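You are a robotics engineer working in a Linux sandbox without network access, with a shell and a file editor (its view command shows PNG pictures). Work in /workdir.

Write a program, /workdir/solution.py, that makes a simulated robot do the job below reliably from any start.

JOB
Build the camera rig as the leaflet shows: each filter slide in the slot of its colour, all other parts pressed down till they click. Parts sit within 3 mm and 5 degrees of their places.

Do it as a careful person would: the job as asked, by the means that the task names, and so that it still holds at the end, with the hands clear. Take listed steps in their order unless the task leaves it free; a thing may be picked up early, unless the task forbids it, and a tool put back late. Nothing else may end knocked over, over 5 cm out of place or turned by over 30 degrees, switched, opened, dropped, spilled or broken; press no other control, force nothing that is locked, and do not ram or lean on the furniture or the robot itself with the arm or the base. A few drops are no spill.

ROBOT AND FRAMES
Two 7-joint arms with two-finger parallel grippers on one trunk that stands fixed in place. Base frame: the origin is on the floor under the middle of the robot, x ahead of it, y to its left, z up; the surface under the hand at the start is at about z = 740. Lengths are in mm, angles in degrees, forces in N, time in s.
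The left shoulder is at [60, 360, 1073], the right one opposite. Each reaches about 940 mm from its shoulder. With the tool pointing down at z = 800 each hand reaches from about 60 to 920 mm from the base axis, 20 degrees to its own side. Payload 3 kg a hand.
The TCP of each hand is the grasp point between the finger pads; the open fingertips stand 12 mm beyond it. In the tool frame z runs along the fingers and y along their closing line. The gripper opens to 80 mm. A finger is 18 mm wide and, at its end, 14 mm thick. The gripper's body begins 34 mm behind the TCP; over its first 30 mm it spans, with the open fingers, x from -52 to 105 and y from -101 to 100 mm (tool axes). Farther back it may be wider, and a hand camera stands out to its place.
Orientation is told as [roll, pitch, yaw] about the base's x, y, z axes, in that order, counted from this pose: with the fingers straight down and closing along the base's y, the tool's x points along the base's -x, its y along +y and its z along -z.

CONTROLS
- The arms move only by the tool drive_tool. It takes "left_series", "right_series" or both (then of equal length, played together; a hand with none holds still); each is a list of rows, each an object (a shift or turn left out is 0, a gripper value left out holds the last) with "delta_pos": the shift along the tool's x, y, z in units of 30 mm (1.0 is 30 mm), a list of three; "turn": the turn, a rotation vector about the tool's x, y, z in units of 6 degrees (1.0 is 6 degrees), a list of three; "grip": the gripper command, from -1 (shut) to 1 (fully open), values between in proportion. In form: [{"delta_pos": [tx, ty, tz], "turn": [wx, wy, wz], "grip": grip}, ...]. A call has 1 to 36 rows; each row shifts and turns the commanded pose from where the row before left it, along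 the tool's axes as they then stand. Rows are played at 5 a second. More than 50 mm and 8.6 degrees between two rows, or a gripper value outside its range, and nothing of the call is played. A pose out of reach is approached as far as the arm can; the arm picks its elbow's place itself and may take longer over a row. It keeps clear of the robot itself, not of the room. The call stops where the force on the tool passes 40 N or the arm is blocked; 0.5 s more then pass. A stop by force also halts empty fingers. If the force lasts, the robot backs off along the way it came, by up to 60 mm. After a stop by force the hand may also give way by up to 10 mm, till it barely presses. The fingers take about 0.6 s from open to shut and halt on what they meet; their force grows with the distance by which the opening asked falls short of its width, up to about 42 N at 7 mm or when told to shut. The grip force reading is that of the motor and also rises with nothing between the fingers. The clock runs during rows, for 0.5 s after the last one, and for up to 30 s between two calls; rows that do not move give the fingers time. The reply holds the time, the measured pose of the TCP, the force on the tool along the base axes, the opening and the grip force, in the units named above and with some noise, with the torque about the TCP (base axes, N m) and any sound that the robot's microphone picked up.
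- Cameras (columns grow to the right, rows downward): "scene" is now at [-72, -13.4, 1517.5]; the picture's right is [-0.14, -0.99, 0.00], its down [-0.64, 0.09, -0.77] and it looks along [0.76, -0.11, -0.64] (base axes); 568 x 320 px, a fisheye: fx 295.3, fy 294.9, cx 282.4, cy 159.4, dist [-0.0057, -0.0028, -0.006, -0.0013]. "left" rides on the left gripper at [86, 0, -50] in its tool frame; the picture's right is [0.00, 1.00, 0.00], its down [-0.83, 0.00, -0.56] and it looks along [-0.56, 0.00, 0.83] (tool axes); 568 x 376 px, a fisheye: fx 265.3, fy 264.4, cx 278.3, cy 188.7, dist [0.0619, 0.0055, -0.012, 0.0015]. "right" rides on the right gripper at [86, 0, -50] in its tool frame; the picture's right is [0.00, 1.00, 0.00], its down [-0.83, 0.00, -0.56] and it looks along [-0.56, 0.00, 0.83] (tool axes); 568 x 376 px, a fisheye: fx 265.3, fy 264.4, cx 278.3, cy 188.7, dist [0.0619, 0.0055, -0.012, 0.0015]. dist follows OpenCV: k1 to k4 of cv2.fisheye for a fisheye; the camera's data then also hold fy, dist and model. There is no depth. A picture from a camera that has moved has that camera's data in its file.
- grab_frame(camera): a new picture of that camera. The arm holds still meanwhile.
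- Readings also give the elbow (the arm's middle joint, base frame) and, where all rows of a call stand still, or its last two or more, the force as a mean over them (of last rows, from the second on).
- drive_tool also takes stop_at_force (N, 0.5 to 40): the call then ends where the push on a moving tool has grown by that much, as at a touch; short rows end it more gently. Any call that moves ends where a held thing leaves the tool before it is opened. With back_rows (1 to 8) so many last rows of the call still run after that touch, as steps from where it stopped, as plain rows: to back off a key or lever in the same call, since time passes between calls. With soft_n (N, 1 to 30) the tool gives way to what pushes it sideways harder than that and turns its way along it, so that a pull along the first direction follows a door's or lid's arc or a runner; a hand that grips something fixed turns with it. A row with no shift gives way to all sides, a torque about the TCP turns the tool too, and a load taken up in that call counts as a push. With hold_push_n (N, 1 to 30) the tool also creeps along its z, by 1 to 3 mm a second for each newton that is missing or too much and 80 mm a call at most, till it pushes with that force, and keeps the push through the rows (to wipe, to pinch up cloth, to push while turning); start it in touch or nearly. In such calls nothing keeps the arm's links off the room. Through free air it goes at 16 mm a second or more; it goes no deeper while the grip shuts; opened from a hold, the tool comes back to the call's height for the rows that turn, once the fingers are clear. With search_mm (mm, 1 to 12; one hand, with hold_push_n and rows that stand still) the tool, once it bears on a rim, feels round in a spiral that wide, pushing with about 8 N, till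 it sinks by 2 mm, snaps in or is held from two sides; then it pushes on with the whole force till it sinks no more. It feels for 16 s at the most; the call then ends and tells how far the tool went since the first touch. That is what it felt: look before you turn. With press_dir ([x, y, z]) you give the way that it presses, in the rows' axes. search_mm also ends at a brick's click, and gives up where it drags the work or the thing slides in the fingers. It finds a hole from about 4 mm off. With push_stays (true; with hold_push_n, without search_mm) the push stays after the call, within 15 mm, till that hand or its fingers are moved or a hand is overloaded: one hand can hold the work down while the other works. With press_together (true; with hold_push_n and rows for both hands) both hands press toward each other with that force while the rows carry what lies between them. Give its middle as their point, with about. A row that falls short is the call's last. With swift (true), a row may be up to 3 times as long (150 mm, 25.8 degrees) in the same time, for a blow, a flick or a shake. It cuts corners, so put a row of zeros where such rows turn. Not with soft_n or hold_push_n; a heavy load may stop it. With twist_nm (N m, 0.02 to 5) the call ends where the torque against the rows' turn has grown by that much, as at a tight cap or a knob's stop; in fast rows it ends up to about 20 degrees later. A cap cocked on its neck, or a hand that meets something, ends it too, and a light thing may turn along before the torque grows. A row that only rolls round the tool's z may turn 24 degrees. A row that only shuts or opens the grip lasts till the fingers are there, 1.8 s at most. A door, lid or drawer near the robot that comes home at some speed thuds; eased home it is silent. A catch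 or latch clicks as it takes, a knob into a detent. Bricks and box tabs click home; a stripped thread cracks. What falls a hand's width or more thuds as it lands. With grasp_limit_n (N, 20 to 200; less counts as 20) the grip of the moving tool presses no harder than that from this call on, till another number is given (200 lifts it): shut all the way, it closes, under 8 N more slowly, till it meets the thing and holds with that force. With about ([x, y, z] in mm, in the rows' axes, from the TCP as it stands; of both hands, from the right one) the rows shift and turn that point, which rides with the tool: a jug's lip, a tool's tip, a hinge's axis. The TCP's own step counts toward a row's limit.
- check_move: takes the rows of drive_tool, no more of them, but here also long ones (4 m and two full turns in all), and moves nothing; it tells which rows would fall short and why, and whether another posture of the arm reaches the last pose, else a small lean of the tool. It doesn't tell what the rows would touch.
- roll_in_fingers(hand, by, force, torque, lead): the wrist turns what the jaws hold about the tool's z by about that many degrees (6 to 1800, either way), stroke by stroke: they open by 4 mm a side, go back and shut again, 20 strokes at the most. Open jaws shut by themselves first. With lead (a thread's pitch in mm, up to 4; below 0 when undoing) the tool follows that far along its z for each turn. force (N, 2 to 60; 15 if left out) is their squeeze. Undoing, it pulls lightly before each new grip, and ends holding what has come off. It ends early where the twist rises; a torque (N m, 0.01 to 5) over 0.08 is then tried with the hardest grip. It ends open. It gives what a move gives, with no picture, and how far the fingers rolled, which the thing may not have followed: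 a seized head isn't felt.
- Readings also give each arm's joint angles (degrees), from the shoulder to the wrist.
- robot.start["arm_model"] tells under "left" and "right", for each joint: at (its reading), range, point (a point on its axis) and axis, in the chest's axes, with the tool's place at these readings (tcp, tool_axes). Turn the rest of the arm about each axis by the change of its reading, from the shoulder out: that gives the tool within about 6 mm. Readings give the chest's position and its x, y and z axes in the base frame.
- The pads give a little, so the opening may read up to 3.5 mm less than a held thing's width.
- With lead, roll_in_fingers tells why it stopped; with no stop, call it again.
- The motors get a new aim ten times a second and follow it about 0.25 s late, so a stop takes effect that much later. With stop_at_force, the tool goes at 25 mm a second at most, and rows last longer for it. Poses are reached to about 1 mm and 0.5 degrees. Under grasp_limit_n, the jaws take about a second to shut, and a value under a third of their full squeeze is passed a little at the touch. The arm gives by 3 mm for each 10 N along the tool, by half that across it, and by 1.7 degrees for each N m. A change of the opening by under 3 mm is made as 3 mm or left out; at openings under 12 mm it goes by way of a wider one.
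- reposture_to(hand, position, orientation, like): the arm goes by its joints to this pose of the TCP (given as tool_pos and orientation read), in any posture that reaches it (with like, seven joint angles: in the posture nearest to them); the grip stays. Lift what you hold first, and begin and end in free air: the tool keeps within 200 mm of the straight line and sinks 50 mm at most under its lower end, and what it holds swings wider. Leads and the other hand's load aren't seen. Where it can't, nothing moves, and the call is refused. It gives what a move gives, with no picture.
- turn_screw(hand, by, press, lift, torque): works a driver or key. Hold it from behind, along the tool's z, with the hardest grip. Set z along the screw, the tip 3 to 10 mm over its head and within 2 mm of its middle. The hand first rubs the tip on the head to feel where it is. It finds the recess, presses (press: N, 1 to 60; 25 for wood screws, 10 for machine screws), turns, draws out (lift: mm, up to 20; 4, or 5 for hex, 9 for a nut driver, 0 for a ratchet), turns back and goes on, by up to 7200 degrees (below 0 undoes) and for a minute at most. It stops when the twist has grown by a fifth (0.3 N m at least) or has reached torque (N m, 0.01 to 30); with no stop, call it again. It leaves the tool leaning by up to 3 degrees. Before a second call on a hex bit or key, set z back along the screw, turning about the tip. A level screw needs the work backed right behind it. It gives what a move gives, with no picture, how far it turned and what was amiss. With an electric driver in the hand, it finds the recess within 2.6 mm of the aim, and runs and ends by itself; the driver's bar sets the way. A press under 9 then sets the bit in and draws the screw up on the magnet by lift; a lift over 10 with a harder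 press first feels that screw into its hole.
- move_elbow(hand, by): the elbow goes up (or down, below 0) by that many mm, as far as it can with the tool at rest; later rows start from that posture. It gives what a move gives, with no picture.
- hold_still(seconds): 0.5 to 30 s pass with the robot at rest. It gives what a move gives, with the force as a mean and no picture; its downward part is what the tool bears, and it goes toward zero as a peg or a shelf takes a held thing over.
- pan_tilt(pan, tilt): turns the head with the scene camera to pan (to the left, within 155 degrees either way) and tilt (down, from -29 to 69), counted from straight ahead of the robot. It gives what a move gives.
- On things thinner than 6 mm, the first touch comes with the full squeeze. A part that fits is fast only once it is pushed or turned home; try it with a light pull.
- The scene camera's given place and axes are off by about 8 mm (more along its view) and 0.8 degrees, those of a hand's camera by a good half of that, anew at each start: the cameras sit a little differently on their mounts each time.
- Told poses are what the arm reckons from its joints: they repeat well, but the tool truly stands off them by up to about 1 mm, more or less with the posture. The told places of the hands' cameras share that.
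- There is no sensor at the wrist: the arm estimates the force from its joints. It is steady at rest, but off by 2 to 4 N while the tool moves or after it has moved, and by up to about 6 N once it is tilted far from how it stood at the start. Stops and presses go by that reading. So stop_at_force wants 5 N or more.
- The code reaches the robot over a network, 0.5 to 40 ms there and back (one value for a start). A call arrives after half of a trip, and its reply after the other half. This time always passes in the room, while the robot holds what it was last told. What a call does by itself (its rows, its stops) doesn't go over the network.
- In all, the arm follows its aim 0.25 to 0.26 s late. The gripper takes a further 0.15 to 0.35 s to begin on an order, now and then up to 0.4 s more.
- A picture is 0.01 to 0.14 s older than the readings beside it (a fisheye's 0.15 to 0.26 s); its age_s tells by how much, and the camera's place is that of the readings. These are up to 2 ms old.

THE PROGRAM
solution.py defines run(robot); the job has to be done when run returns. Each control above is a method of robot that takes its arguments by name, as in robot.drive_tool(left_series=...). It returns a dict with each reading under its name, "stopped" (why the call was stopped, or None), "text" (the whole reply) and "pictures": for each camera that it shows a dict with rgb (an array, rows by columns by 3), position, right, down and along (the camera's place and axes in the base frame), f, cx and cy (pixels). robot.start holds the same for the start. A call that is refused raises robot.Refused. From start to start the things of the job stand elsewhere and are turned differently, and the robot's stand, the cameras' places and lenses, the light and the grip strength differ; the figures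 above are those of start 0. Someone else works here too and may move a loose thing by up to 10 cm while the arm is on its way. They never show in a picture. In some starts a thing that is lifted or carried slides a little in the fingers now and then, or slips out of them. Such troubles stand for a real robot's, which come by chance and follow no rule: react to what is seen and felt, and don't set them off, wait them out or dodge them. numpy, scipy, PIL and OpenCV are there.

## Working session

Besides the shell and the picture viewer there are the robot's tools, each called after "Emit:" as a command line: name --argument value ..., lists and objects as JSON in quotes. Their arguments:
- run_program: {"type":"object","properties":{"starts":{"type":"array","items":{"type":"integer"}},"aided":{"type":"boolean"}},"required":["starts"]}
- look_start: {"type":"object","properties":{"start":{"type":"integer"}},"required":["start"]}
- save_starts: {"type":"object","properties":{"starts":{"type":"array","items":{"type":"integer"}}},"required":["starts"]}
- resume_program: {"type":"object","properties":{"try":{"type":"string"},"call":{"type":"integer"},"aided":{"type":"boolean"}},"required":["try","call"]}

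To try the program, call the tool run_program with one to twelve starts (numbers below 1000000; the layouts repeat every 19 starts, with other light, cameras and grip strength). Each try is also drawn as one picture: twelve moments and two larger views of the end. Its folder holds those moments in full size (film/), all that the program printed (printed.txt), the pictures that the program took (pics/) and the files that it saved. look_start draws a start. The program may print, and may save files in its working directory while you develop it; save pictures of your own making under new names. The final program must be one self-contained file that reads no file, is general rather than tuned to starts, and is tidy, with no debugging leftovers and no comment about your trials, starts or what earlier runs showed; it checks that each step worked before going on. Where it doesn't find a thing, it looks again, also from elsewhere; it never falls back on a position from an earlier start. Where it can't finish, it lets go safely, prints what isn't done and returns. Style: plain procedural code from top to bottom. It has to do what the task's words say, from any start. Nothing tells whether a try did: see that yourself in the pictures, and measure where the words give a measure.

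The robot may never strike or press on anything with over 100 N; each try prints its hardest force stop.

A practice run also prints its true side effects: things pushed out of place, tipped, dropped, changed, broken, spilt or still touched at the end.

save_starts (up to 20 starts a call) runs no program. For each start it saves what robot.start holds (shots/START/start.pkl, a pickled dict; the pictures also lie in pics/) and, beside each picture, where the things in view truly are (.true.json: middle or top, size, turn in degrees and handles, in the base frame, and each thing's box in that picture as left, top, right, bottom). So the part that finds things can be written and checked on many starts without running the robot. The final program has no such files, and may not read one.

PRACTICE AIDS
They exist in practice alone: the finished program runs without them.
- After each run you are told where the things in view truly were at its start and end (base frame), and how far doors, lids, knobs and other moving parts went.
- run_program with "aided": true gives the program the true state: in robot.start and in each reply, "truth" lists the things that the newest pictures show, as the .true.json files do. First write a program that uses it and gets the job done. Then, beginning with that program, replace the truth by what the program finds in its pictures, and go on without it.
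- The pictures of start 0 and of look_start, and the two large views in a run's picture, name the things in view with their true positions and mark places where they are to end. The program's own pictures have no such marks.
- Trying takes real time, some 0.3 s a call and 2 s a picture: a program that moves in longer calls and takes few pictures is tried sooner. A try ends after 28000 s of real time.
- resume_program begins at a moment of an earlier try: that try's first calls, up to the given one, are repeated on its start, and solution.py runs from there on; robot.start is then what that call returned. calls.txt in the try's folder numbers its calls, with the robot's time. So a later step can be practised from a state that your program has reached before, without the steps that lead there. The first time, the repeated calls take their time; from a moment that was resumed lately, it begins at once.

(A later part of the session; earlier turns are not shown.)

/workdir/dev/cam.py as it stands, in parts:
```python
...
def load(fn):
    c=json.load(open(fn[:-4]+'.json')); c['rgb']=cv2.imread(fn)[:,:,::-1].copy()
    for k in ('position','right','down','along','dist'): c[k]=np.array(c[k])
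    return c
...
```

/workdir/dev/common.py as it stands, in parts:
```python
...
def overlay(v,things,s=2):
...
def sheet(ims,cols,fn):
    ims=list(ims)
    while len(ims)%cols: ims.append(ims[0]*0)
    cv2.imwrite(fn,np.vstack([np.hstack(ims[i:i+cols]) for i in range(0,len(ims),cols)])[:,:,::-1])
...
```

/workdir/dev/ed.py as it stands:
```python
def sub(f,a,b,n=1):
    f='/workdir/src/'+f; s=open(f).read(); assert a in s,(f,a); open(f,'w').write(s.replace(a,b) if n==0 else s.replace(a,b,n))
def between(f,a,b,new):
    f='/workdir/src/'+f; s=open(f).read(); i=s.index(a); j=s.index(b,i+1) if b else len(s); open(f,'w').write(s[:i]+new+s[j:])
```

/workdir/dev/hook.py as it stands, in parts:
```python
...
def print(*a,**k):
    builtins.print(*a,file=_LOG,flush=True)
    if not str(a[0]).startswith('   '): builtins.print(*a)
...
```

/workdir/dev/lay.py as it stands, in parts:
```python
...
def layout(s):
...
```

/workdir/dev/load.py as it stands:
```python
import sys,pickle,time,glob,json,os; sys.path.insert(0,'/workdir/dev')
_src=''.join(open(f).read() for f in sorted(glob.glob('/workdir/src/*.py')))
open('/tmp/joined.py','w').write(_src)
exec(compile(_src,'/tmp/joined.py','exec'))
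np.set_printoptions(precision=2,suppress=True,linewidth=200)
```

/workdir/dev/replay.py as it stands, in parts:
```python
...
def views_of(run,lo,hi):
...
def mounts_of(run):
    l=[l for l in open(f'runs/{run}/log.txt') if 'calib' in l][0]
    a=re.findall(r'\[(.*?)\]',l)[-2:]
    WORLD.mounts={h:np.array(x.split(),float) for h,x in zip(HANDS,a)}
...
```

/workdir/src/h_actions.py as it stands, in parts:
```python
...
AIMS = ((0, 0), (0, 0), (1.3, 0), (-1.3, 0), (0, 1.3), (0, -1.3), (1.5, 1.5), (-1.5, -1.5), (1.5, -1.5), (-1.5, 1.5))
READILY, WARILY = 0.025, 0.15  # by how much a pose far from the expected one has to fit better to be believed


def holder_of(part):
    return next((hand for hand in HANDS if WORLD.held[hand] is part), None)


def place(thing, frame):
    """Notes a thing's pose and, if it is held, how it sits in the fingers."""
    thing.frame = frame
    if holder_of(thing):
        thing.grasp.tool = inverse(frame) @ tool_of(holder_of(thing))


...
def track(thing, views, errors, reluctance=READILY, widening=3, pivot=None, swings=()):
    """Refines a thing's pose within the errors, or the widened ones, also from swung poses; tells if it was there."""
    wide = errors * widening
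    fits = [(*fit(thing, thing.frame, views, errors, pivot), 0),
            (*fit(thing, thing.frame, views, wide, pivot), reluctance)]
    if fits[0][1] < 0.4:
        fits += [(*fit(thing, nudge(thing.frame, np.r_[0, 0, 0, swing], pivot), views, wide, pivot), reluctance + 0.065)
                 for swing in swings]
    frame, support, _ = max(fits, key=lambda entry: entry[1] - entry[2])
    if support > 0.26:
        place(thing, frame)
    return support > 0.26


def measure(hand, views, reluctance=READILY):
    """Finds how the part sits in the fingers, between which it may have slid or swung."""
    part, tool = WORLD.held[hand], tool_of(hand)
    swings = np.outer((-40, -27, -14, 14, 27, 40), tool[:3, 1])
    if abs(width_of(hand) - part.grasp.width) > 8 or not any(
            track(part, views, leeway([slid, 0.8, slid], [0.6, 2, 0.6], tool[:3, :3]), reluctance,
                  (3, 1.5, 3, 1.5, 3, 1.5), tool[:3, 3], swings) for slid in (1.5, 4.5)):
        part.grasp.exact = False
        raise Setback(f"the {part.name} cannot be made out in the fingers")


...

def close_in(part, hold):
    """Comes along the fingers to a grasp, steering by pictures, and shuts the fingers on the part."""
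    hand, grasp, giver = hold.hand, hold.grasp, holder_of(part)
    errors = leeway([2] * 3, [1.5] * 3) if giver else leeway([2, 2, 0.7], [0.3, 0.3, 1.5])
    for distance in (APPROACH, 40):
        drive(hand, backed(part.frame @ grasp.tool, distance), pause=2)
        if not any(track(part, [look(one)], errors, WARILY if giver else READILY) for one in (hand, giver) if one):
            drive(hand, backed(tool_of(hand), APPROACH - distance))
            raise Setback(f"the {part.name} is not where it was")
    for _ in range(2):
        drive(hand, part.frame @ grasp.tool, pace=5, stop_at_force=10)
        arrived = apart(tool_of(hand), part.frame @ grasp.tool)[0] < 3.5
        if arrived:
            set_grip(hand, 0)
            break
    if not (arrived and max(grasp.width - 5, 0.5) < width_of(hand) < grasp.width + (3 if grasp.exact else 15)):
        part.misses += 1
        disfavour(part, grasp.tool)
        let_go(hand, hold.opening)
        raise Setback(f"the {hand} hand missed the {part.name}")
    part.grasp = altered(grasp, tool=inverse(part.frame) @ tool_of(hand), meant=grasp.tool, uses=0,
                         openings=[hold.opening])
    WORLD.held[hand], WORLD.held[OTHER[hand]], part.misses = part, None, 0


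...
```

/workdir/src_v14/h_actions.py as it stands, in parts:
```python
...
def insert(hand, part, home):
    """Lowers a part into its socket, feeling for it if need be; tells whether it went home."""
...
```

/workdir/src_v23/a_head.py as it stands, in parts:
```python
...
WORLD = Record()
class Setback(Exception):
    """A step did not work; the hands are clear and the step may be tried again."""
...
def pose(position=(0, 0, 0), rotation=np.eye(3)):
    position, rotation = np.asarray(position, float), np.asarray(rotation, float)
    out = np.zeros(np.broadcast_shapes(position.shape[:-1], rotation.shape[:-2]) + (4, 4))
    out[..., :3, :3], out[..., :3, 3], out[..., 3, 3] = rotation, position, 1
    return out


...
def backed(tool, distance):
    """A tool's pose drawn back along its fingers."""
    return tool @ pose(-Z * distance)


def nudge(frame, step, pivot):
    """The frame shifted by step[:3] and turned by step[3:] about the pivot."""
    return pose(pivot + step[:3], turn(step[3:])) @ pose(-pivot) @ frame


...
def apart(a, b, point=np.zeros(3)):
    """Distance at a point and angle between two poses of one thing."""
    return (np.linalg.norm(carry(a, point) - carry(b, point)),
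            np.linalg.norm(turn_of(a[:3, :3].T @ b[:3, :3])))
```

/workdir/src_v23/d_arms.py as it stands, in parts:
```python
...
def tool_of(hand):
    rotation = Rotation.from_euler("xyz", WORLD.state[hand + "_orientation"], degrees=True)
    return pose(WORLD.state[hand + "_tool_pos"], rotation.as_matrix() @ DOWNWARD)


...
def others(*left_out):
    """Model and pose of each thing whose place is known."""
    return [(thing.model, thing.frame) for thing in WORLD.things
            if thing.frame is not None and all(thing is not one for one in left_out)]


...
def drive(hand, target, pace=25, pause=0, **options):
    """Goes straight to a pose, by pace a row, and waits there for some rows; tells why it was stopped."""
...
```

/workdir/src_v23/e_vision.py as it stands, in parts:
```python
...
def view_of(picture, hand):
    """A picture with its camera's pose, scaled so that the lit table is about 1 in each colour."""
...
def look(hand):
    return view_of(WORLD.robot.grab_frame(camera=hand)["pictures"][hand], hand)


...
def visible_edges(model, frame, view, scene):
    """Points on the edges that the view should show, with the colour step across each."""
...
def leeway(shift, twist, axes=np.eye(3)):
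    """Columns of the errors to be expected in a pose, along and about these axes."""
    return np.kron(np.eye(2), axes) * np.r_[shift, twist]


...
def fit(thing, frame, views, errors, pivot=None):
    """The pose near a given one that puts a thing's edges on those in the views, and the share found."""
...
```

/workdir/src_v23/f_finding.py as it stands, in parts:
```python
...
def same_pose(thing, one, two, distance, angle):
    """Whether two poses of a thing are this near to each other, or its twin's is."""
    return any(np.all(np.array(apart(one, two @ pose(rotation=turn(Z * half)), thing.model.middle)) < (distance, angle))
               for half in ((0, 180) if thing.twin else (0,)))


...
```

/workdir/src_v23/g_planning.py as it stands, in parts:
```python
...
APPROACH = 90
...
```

```bash
cd /workdir; cat dev/lay.py; grep -n "fit(" src/*.py; cat > /tmp/t11.py <<'EOF'
exec(open('/workdir/dev/load.py').read()); exec(open('/workdir/dev/common.py').read()); exec(open('/workdir/dev/replay.py').read())
run='023_start56'
layout(56%19)
mounts_of(run)
v=views_of(run,551,551)[0]
WORLD.state['right_grip_width']=57.7
f=[f for f in sorted(glob.glob(f'runs/{run}/pics/*.json')) if 'true' not in f]
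m=WORLD.parts[-1]
tool=tool_of('right'); print(tool[:3,3])
v.valid=v.valid  # mask with 80
ns=[int(l.split()[0]) for l in open(f'runs/{run}/calls.txt') if 'grab_frame' in l]
fs=sorted([f for f in glob.glob(f'runs/{run}/pics/*.json') if '/000_' not in f and 'true' not in f],key=lambda f:int(os.path.basename(f).split('_')[0]))
f=dict(zip(ns,fs))[551]; p=json.load(open(f)); p['rgb']=cv2.imread(f[:-4]+'png')[:,:,::-1]
v=view_of(p,'right')
m.frame=pose(tool[:3,3]-[651.9,-295.5,758.2])@m.frame
err=leeway([1.5,.8,1.5],[.6,2,.6],tool[:3,:3]); wide=err*(3,1.5,3,1.5,3,1.5); piv=tool[:3,3]
for rep in range(3):
  for name,f0,e in [('narrow',m.frame,err),('wide',m.frame,wide)]+[(a,nudge(m.frame,np.r_[0,0,0,a*tool[:3,1]],piv),wide) for a in (-40,-27,-14,14,27,40)]:
    fr,s=fit(m,f0,[v],e,piv)[:2]; W=visible_edges(m.model,fr,v,others(m)).weight.sum()
    print(name,'%.2f W%.0f  %.1f'%(s,W,(s-.2)*W),np.round(apart(fr,m.frame,m.model.middle),1))
  print()
EOF
export OMP_NUM_THREADS=1 OPENBLAS_NUM_THREADS=1; python3 /tmp/t11.py
```

```text
exec(open('/workdir/dev/load.py').read()); exec(open('/workdir/dev/common.py').read())
def layout(s):
    T={}
    for c in ['scene','left','right']:
        for t in json.load(open(f'shots/{s}/pics/000_{c}.true.json'))['things']: T[t['name']]=t
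    for f in glob.glob(f'runs/00[89]_start{s}/log.pkl'): T.update({t['name']:t for l in pickle.load(open(f,'rb')) for t in l[3]})
    prepare(Record(start=pickle.load(open(f'shots/{s}/start.pkl','rb'))))
    WORLD.outline=np.array([[-1,0,300],[1,0,-1000],[0,1,-520],[0,-1,-700.]])
    for t in WORLD.things: t.frame=true_frame(t,T) if NAMES[t.name] in T else None
    WORLD.leaflet.model=model_of(easel_solids(),8)
    return T
src/e_vision.py:196:def fit(thing, frame, views, errors, pivot=None):
src/f_finding.py:145:        frame, support = fit(thing, frame, shown, leeway([0.6 * cell, 0.6 * cell, 3], [tilt, tilt, 5]))
src/f_finding.py:218:    fits = [fit(holder, frame, views_on(frame[:3, 3], 60, views, 4), leeway([2, 2, 1], [1, 1, 2])) for frame in frames]
src/f_finding.py:269:        leaflet.frame = fit(altered(leaflet, model=prints), leaflet.frame, views, leeway([5, 5, 2], [0.5, 0.5, 1]))[0]
src/h_actions.py:52:    fits = [fit(part, raised(seat, height), views, leeway([3, 3, 5], [4, 4, 4]))
src/h_actions.py:79:    fits = [(*fit(thing, thing.frame, views, errors, pivot), 0),
src/h_actions.py:80:            (*fit(thing, thing.frame, views, wide, pivot), reluctance)]
src/h_actions.py:82:        fits += [(*fit(thing, nudge(thing.frame, np.r_[0, 0, 0, swing], pivot), views, wide, pivot), reluctance + 0.065)Traceback (most recent call last):
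  File "/tmp/t11.py", line 5, in <module>
    v=views_of(run,551,551)[0]
      ~~~~~~~~~~~~~~~~~~~~~^^^
IndexError: list index out of range
```

```bash
cd /workdir; sed -n 545,556p runs/023_start56/calls.txt | cut -c1-200; ls runs/023_start56/pics | wc -l; grep -c grab_frame runs/023_start56/calls.txt; grep REFUSED runs/023_start56/log.txt | cut -c1-200
```

```text
545 752.1 s grab_frame
546 754.3 s drive_tool
547 756.3 s drive_tool
548 757.8 s drive_tool
549 759.3 s drive_tool
550 759.3 s grab_frame
551 762.4 s reposture_to
552 764.4 s reposture_to
553 765.6 s reposture_to
554 766.7 s drive_tool
555 766.7 s grab_frame
556 768.6 s reposture_to
292
143
   #83 REFUSED it found no way there; nothing moved left [-10.5  28.2  41.4 110.5  91.4  -3.8  39.1] -> [-10.   32.5  52.7 104.9 142.   -4.5  60.4] other [-54.5 -36.9  32.2 140.8  19.6  72.7 -33.9]
```

```bash
cd /workdir; sed -i 's/551,551/550,550/; s/\[551\]/[550]/' /tmp/t11.py; export OMP_NUM_THREADS=1 OPENBLAS_NUM_THREADS=1; python3 /tmp/t11.py
```

```text
[ 653.05 -293.61  817.66]
narrow 0.35 W63  9.8 [1.4 2.2]
wide 0.60 W54  21.3 [5.9 7.4]
-40 0.42 W46  10.3 [18.7 37.2]
-27 0.43 W48  11.2 [15.4 27.4]
-14 0.43 W52  11.9 [13.4 19.3]
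14 0.65 W51  23.2 [11.1 15.6]
27 0.71 W51  26.2 [17.  22.6]
40 0.66 W95  44.0 [20.9 30. ]

narrow 0.35 W63  9.8 [1.4 2.2]
wide 0.56 W55  19.7 [7.3 3.4]
-40 0.42 W46  10.3 [18.7 37.2]
-27 0.43 W48  11.3 [15.4 27.4]
-14 0.45 W49  12.3 [14.3 19.4]
14 0.65 W51  23.2 [11.1 15.6]
27 0.71 W51  26.3 [17.  22.6]
40 0.66 W95  44.1 [20.9 30. ]

narrow 0.38 W63  11.1 [1.  1.4]
wide 0.60 W54  21.3 [5.9 7.4]
-40 0.42 W46  10.3 [18.7 37.2]
-27 0.43 W48  11.3 [15.4 27.4]
-14 0.46 W49  12.6 [14.2 19.3]
14 0.65 W51  23.2 [11.1 15.6]
27 0.71 W51  26.1 [17.  22.6]
40 0.66 W95  43.8 [20.9 30. ]
```

```bash
cd /workdir; cat >> /tmp/t11.py <<'EOF'
ims=[]; nominal=m.frame
for name,f0,e in [('nom',nominal,None),('narrow',nominal,err),('wide',nominal,wide),(40,nudge(nominal,np.r_[0,0,0,40*tool[:3,1]],piv),wide)]:
    m.frame=f0 if e is None else fit(m,f0,[v],e,piv)[0]
    ims.append(overlay(v,[m],3)[:520,450:1250].copy())
sheet(ims,2,'/tmp/o.png')
EOF
export OMP_NUM_THREADS=1 OPENBLAS_NUM_THREADS=1; python3 /tmp/t11.py >/dev/null
```

```text
(no output)
```

View /tmp/o.png

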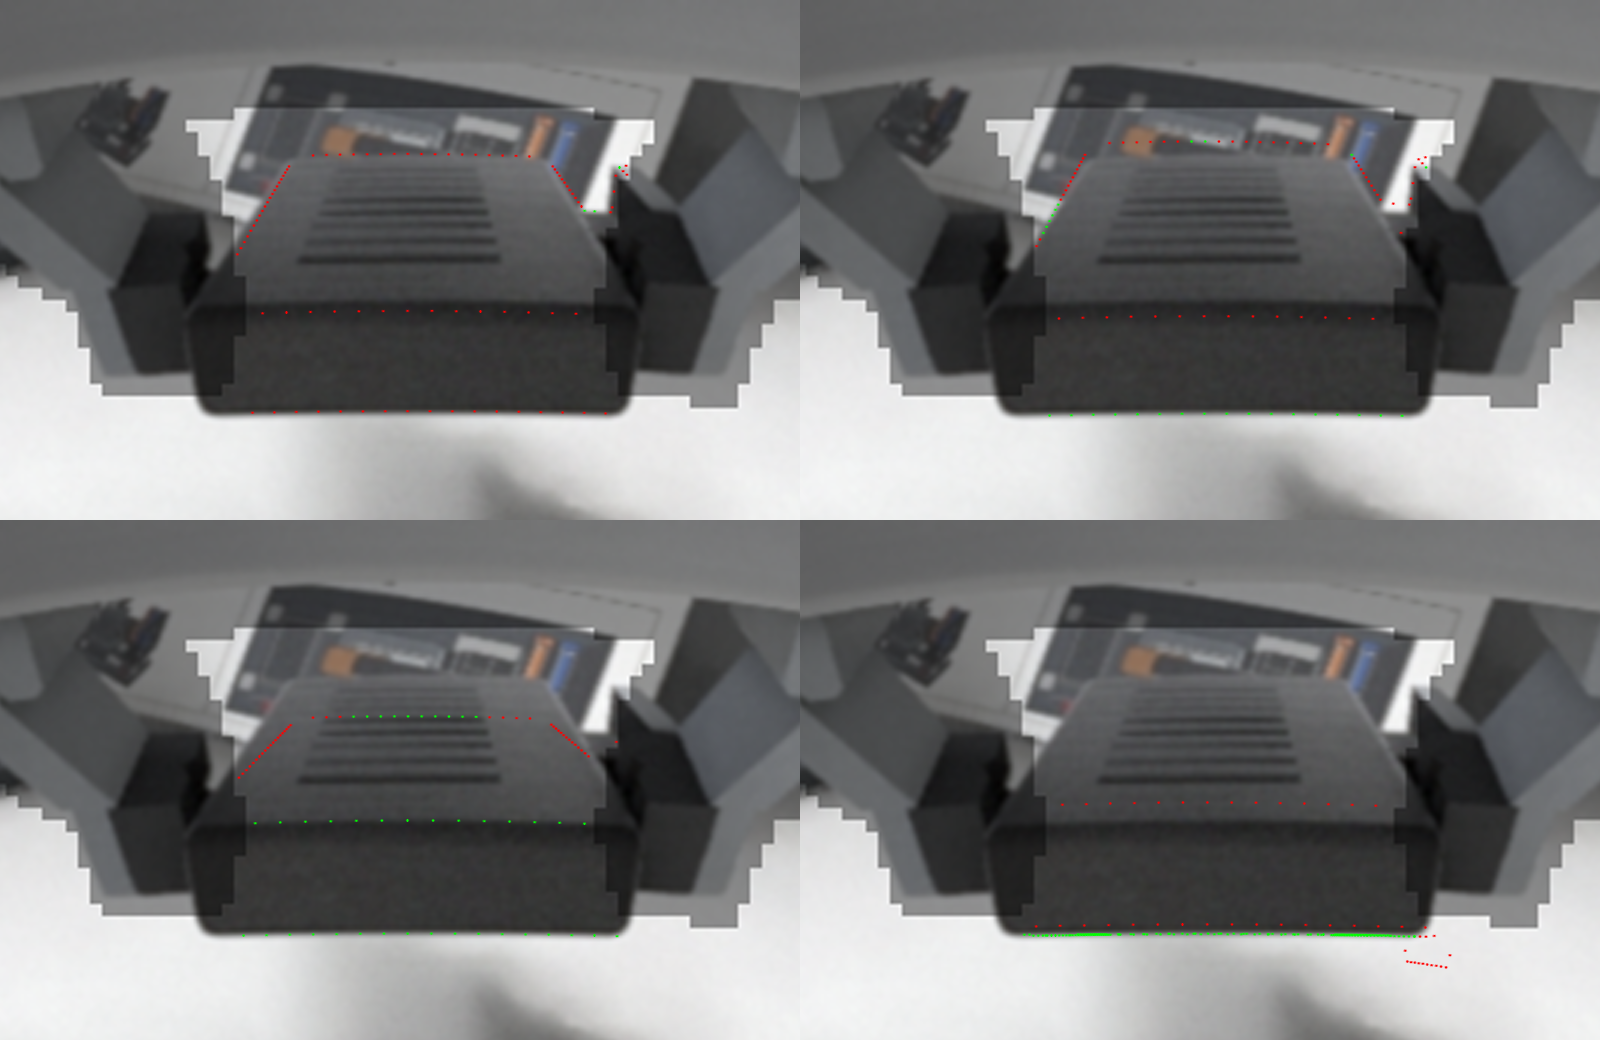

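```bash
cd /workdir; ls runs | tr '\n' ' ' | cut -c1-1500; echo; grep -h " track " runs/02[0-3]_*/log.txt | wc -l; grep " track " runs/01[6-9]_*/log.txt runs/02[0-3]_*/log.txt | grep -E "([0-9.]+/){7}" | sed 's/runs\///; s/\/log.txt: *//' | cut -c1-200 | awk '{print}' | grep -v "stand" | wc -l;  grep " track " runs/02[0-3]_*/log.txt | grep -E "([0-9.]+/){7}" | sed 's/runs\///; s/\/log.txt: *//' | python3 -c "
import sys,re,numpy as np
for l in sys.stdin:
    a=re.findall(r'\[(.*?)\]',l); d=np.array(a[0].split(),float); r=np.array(a[1].split(),float)
    if np.linalg.norm(r)>6 or np.linalg.norm(d)>6 or not d.any(): print(l.strip()[:190])
"
```

```text
002_start1 003_start3 004_start3 005_start3 006_start3 007_start3 008_start0 008_start1 009_start10 009_start11 009_start12 009_start13 009_start2 009_start3 009_start4 009_start5 009_start6 009_start7 009_start8 009_start9 010_start1 011_start1 012_start1 013_start1 014_start1 014_start2 015_start13 015_start9 016_start9 017_start19 017_start21 017_start22 017_start23 017_start24 017_start25 017_start27 017_start28 017_start29 017_start31 017_start32 017_start33 018_start20 018_start26 018_start30 018_start34 018_start35 018_start36 018_start37 018_start38 018_start40 018_start44 018_start47 018_start51 019_start34 020_start38 021_start38 022_start39 022_start41 022_start42 022_start43 022_start45 022_start46 022_start48 022_start49 022_start50 022_start52 022_start53 022_start57 023_start54 023_start55 023_start56 023_start58 023_start59 023_start60 023_start61 023_start62 023_start63 023_start64 023_start66 023_start70 

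2409
190
020_start38#441 track lr handle 0.24/0.26/0.27/0.19/0.17/0.22/0.19/0.15 W69+81 d [0. 0. 0.] [0. 0. 0.] err [1.  0.4 1.4] tilt 0
020_start38#441 track lr handle 0.24/0.26/0.27/0.21/0.20/0.21/0.18/0.17 W69+81 d [0. 0. 0.] [0. 0. 0.] err [1.  0.4 1.4] tilt 0
020_start38#506 track lr handle 0.26/0.34/0.16/0.25/0.24/0.33/0.07/0.09 W62+71 d [-9.   0.1  4.8] [ 0.3  7.1 -0.5] err [ 0.2 -1.   1.1] tilt 6
021_start38#1039 track r orange slide 0.22/0.24/0.02/0.07/0.17/0.08/0.14/0.18 W154 d [0. 0. 0.] [0. 0. 0.] err [ 1.3 -0.4 -1.3] tilt 58
021_start38#1039 track r orange slide 0.18/0.22/0.02/0.07/0.17/0.11/0.13/0.19 W154 d [0. 0. 0.] [0. 0. 0.] err [ 1.3 -0.4 -1.3] tilt 58
022_start39#115 track l camera 0.32/0.29/0.19/0.18/0.29/0.42/0.00/0.05 W18 d [ 0.5 -1.1 -4.3] [ 6.6 -8.1  5.3] err [ 1.2 -0.4 -2.7] tilt 64
022_start42#86 track l camera 0.37/0.41/0.13/0.25/0.32/0.55/0.00/0.00 W28 d [ 1.6 -0.4 -5. ] [ 9.3 -7.4  4.6] err [ 3.2  1.8 -3.4] tilt 69
022_start48#562 track lr handle 0.12/0.25/0.15/0.14/0.42/0.15/0.11/0.09 W90+65 d [ 7.1 -3.2 -0.1] [4.2 9.2 0.4] err [ 0.6 -1.1 -0.3] tilt 10
022_start53#359 track lr blue slide 0.33/0.52/0.08/0.11/0.39/0.30/0.11/0.09 W90+141 d [-0.5 -0.7 -9.4] [-0.6  0.9 -0.6] err [ 0.5 -0.4  0.5] tilt 1
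022_start57#177 track lr battery 0.35/0.45/0.07/0.19/0.17/0.25/0.19/0.18 W26+58 d [ 2.3 -2.7 -7.3] [-0.8 -0.1  0.4] err [ 2.9 -2.8 -7.2] tilt 1
022_start57#195 track lr battery 0.30/0.37/0.15/0.18/0.20/0.33/0.22/0.09 W33+65 d [ 2.1 -2.1 -6.9] [-0.3 -2.7 -0.2] err [  5.2  -4.9 -14.4] tilt 2
022_start57#238 track lr battery 0.27/0.32/0.04/0.17/0.14/0.29/0.17/0.14 W34+71 d [  2.4  -2.8 -10.7] [ 0.7 -1.2 -0.1] err [  6.   -7.6 -23.7] tilt 4
022_start57#255 track lr battery 0.21/0.25/0.04/0.11/0.18/0.27/0.10/0.08 W35+89 d [0. 0. 0.] [0. 0. 0.] err [  5.9  -8.1 -24.7] tilt 5
022_start57#255 track lr battery 0.23/0.25/0.05/0.18/0.18/0.27/0.10/0.05 W35+89 d [0. 0. 0.] [0. 0. 0.] err [  5.9  -8.1 -24.7] tilt 5
023_start56#551 track r monitor 0.40/0.60/0.43/0.44/0.53/0.66/0.71/0.67 W52 d [ -1.2  -2.3 -16. ] [-12.8  18.9  -1.8] err [ -0.6  -1.6 -16.7] tilt 94
023_start60#490 track l handle 0.38/0.48/0.45/0.53/0.47/0.32/0.09/0.17 W36 d [-0.   3.7  5.2] [-8.  -1.1  0.6] err [0.7 2.  5.2] tilt 40
023_start60#502 track lr handle 0.22/0.46/0.18/0.17/0.20/0.46/0.45/0.10 W54+91 d [-1.3 -2.  -3.8] [-5.4  6.5 -0.5] err [0.4 0.1 1.3] tilt 7
023_start70#569 track lr handle 0.30/0.41/0.27/0.22/0.18/0.42/0.12/0.13 W60+79 d [3.7 5.8 3.2] [ 6.2 -3.9  0.7] err [0.2 0.6 0. ] tilt 7
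```

```bash
cd /workdir; grep " track " runs/01[4-9]_*/log.txt runs/02[0-3]_*/log.txt | sed 's/runs\///; s/\/log.txt: *//' | python3 -c "
import sys,re,numpy as np
n=0
for l in sys.stdin:
    a=re.findall(r'\[(.*?)\]',l); n+=1
    try: d=np.array(a[0].split(),float); r=np.array(a[1].split(),float)
    except: continue
    if np.linalg.norm(r)>5 or np.linalg.norm(d)>7: print(l.strip()[:190])
print(n)
"
```

```text
014_start2#72 track l camera 0.27/0.38 d [-1.1 -0.7 -8.3] [  2.7 -11.9   0.4] err [-3.7 -2.5  7.8] tilt 85
014_start2#81 track r camera 0.10/0.59 d [ 2.6 -3.6 -7.5] [ -3.1 -11.2   4.1] err [-0.3 -0.7  1.1] tilt 54
017_start21#113 track l camera 0.39/0.18 d [  6.1  -8.4 -11.1] [-14.5  -8.9   0.1] err [ 5.3 -8.3  3.6] tilt 90
017_start21#124 track r camera 0.40/0.54 d [-6.5 -8.5 -3.2] [-0.5  0.3  1.4] err [-0.1 -1.   0.4] tilt 37
017_start24#1755 track r orange slide 0.29/0.36 d [ -0.6   0.5 -10.3] [-2.7 -0.4 -0.2] err [-0.9 -0.2  6.4] tilt 0
017_start27#79 track l camera 0.70/0.75 d [ 0.6  0.3 -7. ] [-2.9 -7.8 -0.2] err [-0.2 -1.1  1.2] tilt 89
018_start20#184 track l battery 0.88/0.96 W25 d [-0.9 -2.4 -1.1] [ 4.6 -2.2  0.2] err [-1.2 -1.7  1.6] tilt 38
018_start26#228 track l camera 0.38/0.39/0.11/0.19/0.38/0.61/0.00/0.04 W35 d [-3.8 -2.7 -2.3] [-8.2  8.9  0.6] err [-2.8 -2.7 -0.1] tilt 90
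018_start26#241 track r camera 0.14/0.52 W179 d [-5.3 -2.7  1.7] [-5.1  8.3 -9.3] err [-0.1 -0.8  0.4] tilt 47
018_start37#527 track lr handle 0.25/0.42/0.25/0.23/0.25/0.42/0.33/0.13 W57+88 d [ 1.5 -2.  -5.5] [ 2.3  6.6 -1.1] err [-0.1 -0.5  2.5] tilt 6
018_start51#285 track l battery 0.18/0.25/0.02/0.08/0.15/0.17/0.37/0.07 W60 d [ -0.2   0.6 -13.4] [-9.1 21.3  0.1] err [ 1.7  1.4 11.4] tilt 90
018_start51#291 track l battery 0.06/0.09/0.15/0.24/0.17/0.24/0.14/0.36 W67 d [  1.8   1.9 -21.4] [ 44.1 -17.5   1.2] err [  4.1   8.9 -10.2] tilt 46
018_start51#296 track l battery 0.21/0.37/0.08/0.08/0.18/0.23/0.20/0.10 W41 d [ 2.   7.6 -3.4] [1.5 0.1 1. ] err [  5.9   7.6 -17.8] tilt 12
018_start51#311 track l battery 0.15/0.12/0.13/0.06/0.15/0.54/0.35/0.07 W35 d [-2.6  9.6  1.4] [16.3  0.   5.7] err [  6.3  19.4 -13.8] tilt 25
020_start38#493 track l handle 0.42/0.44 W73 d [ 4.   1.7 -0.8] [ 3.  -4.   0.7] err [ 5.6  1.9 -1.1] tilt 0
020_start38#506 track lr handle 0.26/0.34/0.16/0.25/0.24/0.33/0.07/0.09 W62+71 d [-9.   0.1  4.8] [ 0.3  7.1 -0.5] err [ 0.2 -1.   1.1] tilt 6
022_start39#115 track l camera 0.32/0.29/0.19/0.18/0.29/0.42/0.00/0.05 W18 d [ 0.5 -1.1 -4.3] [ 6.6 -8.1  5.3] err [ 1.2 -0.4 -2.7] tilt 64
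022_start39#126 track r camera 0.50/0.62 W132 d [-2.8 -1.1  2.4] [ 0.6  6.  -9. ] err [ 0.4 -1.   1.5] tilt 34
022_start41#662 track r monitor 0.45/0.57 W56 d [-6.8  0.5  1.6] [0.  2.9 0.1] err [-6.3 -0.1  2. ] tilt 94
022_start42#86 track l camera 0.37/0.41/0.13/0.25/0.32/0.55/0.00/0.00 W28 d [ 1.6 -0.4 -5. ] [ 9.3 -7.4  4.6] err [ 3.2  1.8 -3.4] tilt 69
022_start42#99 track r camera 0.10/0.56 W186 d [-5.4 -2.8 -1.5] [  2.5   7.5 -10.5] err [-0.1 -1.1  1.6] tilt 36
022_start42#537 track r handle 0.47/0.51 W61 d [ 4.2 -5.3  2.9] [-0.4 -2.8 -3. ] err [ 5.3 -3.6  4.4] tilt 54
022_start43#292 track l battery 0.72/0.84 W30 d [-0.3 -0.8 -1.3] [ 5.9 -0.1 -2.3] err [ 0.2 -1.9 -0.4] tilt 51
022_start43#642 track r handle 0.47/0.60 W59 d [ 6.7 -3.5  3.3] [ 0.4 -0.4  1.1] err [ 6.5 -4.2  4. ] tilt 57
022_start43#1075 track r monitor 0.77/0.92 W47 d [ 0.7  4.5 -5.2] [1.1 4.8 4.2] err [-1.9 -1.1  1.5] tilt 50
022_start48#546 track r handle 0.38/0.44 W40 d [2.8 7.  0.3] [-4.2  0.3  4.4] err [2.4 7.1 0.7] tilt 49
022_start48#562 track lr handle 0.12/0.25/0.15/0.14/0.42/0.15/0.11/0.09 W90+65 d [ 7.1 -3.2 -0.1] [4.2 9.2 0.4] err [ 0.6 -1.1 -0.3] tilt 10
022_start48#606 track r monitor 0.59/0.63 W57 d [-5.6 -5.8  2.7] [-1.   1.3 -0. ] err [-4.9 -6.3  1.2] tilt 94
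022_start49#449 track r handle 0.39/0.47 W84 d [-0.2  0.7 -3.7] [-0.6 -4.6 -3.3] err [-0.5  0.9 -3.2] tilt 52
022_start53#359 track lr blue slide 0.33/0.52/0.08/0.11/0.39/0.30/0.11/0.09 W90+141 d [-0.5 -0.7 -9.4] [-0.6  0.9 -0.6] err [ 0.5 -0.4  0.5] tilt 1
022_start57#177 track lr battery 0.35/0.45/0.07/0.19/0.17/0.25/0.19/0.18 W26+58 d [ 2.3 -2.7 -7.3] [-0.8 -0.1  0.4] err [ 2.9 -2.8 -7.2] tilt 1
022_start57#195 track lr battery 0.30/0.37/0.15/0.18/0.20/0.33/0.22/0.09 W33+65 d [ 2.1 -2.1 -6.9] [-0.3 -2.7 -0.2] err [  5.2  -4.9 -14.4] tilt 2
022_start57#238 track lr battery 0.27/0.32/0.04/0.17/0.14/0.29/0.17/0.14 W34+71 d [  2.4  -2.8 -10.7] [ 0.7 -1.2 -0.1] err [  6.   -7.6 -23.7] tilt 4
023_start56#551 track r monitor 0.40/0.60/0.43/0.44/0.53/0.66/0.71/0.67 W52 d [ -1.2  -2.3 -16. ] [-12.8  18.9  -1.8] err [ -0.6  -1.6 -16.7] tilt 94
023_start60#490 track l handle 0.38/0.48/0.45/0.53/0.47/0.32/0.09/0.17 W36 d [-0.   3.7  5.2] [-8.  -1.1  0.6] err [0.7 2.  5.2] tilt 40
023_start60#502 track lr handle 0.22/0.46/0.18/0.17/0.20/0.46/0.45/0.10 W54+91 d [-1.3 -2.  -3.8] [-5.4  6.5 -0.5] err [0.4 0.1 1.3] tilt 7
023_start60#549 track r monitor 0.43/0.60 W56 d [-4.5 -0.4 -3.2] [-0.7  7.4  0.5] err [-3.9 -0.6 -3.2] tilt 94
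023_start60#555 track r monitor 0.58/0.71 W58 d [ 1.3 -2.4  5. ] [3.3 4.4 2.3] err [ 5.1 -3.1  2.6] tilt 66
023_start62#86 track l camera 0.42/0.46 W64 d [ 1.4 -0.3 -1.5] [ 4.  -1.7  2.7] err [ 1.2 -1.  -0.7] tilt 59
023_start62#161 track l battery 0.39/0.54/0.28/0.38/0.45/0.58/0.37/0.52 W29 d [ 0.7 -0.1 -1.4] [ 5.  -1.9 -0.2] err [-0.2  0.8  0.4] tilt 53
023_start62#551 track r monitor 0.46/0.56 W56 d [-6.  -4.8  1.9] [-2.4  2.3  0.1] err [-6.2 -4.   1.9] tilt 95
023_start63#748 track r monitor 0.74/0.78 W46 d [ 2.   2.1 -2.4] [ 0.9 -4.4 -3.5] err [-0.7 -1.8  1.7] tilt 53
023_start70#550 track l handle 0.36/0.57 W69 d [ 5.8 -6.6 -2.2] [-3.2 -3.1  5. ] err [ 4.2 -2.7 -0.7] tilt 73
023_start70#569 track lr handle 0.30/0.41/0.27/0.22/0.18/0.42/0.12/0.13 W60+79 d [3.7 5.8 3.2] [ 6.2 -3.9  0.7] err [0.2 0.6 0. ] tilt 7
4834
```

```bash
cd /workdir; grep -hE "track [lr] stand" runs/02[23]_*/log.txt | wc -l; grep -hE "track lr stand" runs/02[23]_*/log.txt | wc -l; cat > /tmp/e2.py <<'EOF'
import sys; sys.path.insert(0,'/workdir/dev')
from ed import *
H='h_actions.py'
sub(H,'''READILY, WARILY = 0.025, 0.15  # by how much a pose far from the expected one has to fit better to be believed
''','''READILY, WARILY, HARDLY = 0.025, 0.15, 0.35  # by how much a pose far from the expected one has to fit better
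''')
sub(H,'''    frame, support, _ = max(fits, key=lambda entry: entry[1] - entry[2])
    if support > 0.26:
        place(thing, frame)
    return support > 0.26
''','''    fits = [(support - handicap, frame) for frame, support, handicap in fits if support > 0.26]
    if fits:
        place(thing, max(fits, key=lambda entry: entry[0])[1])
    return bool(fits)
''')
sub(H,'''def measure(hand, views, reluctance=READILY):
    """Finds how the part sits in the fingers, between which it may have slid or swung."""
''','''def measure(hand, views, reluctance=HARDLY):
    """Finds how the part sits in the fingers, between which it may have slid or swung.

    The hand's own camera sees little of that, and so by itself is hardly believed.
    """
''')
between(H,'def close_in(','    for _ in range(2):','''def take_aim(part, hand):
    """Refines the pose of a part that a hand is about to take from the table or from the other hand."""
    giver, view, before = holder_of(part), look(hand), part.frame
    if not giver and not track(part, [view], leeway([2, 2, 0.7], [0.3, 0.3, 1.5])):
        raise Setback(f"the {part.name} is not where it was")
    if giver and not track(part, [view], leeway([2] * 3, [1.5] * 3), WARILY):
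        measure(giver, [view, look(giver)], WARILY)
    if giver and not same_pose(part, part.frame, before, 12, 14):
        raise Setback(f"the {part.name} has shifted in the fingers")


def close_in(part, hold):
    """Comes along the fingers to a grasp, steering by pictures, and shuts the fingers on the part."""
    hand, grasp = hold.hand, hold.grasp
    for distance in (APPROACH, 40):
        try:
            drive(hand, backed(part.frame @ grasp.tool, distance), pause=2)
            take_aim(part, hand)
        except Setback:
            drive(hand, backed(tool_of(hand), APPROACH - distance))
            raise
''')
EOF
python3 /tmp/e2.py;  awk 'length>120{print FILENAME": "FNR}' src/*.py; sh dev/mk.sh
grep -h " track " runs/023_*/log.txt | grep -v stand | python3 -c "
import sys,re,numpy as np,collections
D=collections.defaultdict(list)
for l in sys.stdin:
    m=re.search(r'track (\w+) (.*?) ([0-9./]+) W',l); s=[float(x) for x in m[3].split('/')]
    D[(m[2],len(m[1]))].append(s[0])
for k,v in sorted(D.items()): print(k,len(v),np.percentile(v,[0,2,10,50]).round(2))
"
```

```text
9
552
('battery', 1) 78 [0.35 0.4  0.54 0.76]
('battery', 2) 40 [0.34 0.36 0.41 0.58]
('blue slide', 1) 36 [0.59 0.6  0.63 0.72]
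('blue slide', 2) 36 [0.34 0.35 0.42 0.55]
('camera', 1) 92 [0.24 0.37 0.45 0.55]
('camera', 2) 37 [0.37 0.37 0.38 0.44]
('handle', 1) 100 [0.   0.14 0.41 0.53]
('handle', 2) 42 [0.22 0.29 0.33 0.45]
('matte box', 1) 84 [0.1  0.35 0.4  0.47]
('matte box', 2) 36 [0.34 0.36 0.39 0.47]
('monitor', 1) 105 [0.   0.04 0.47 0.71]
('monitor', 2) 36 [0.37 0.4  0.45 0.56]
('orange slide', 1) 38 [0.54 0.56 0.58 0.62]
('orange slide', 2) 36 [0.34 0.37 0.46 0.56]
```

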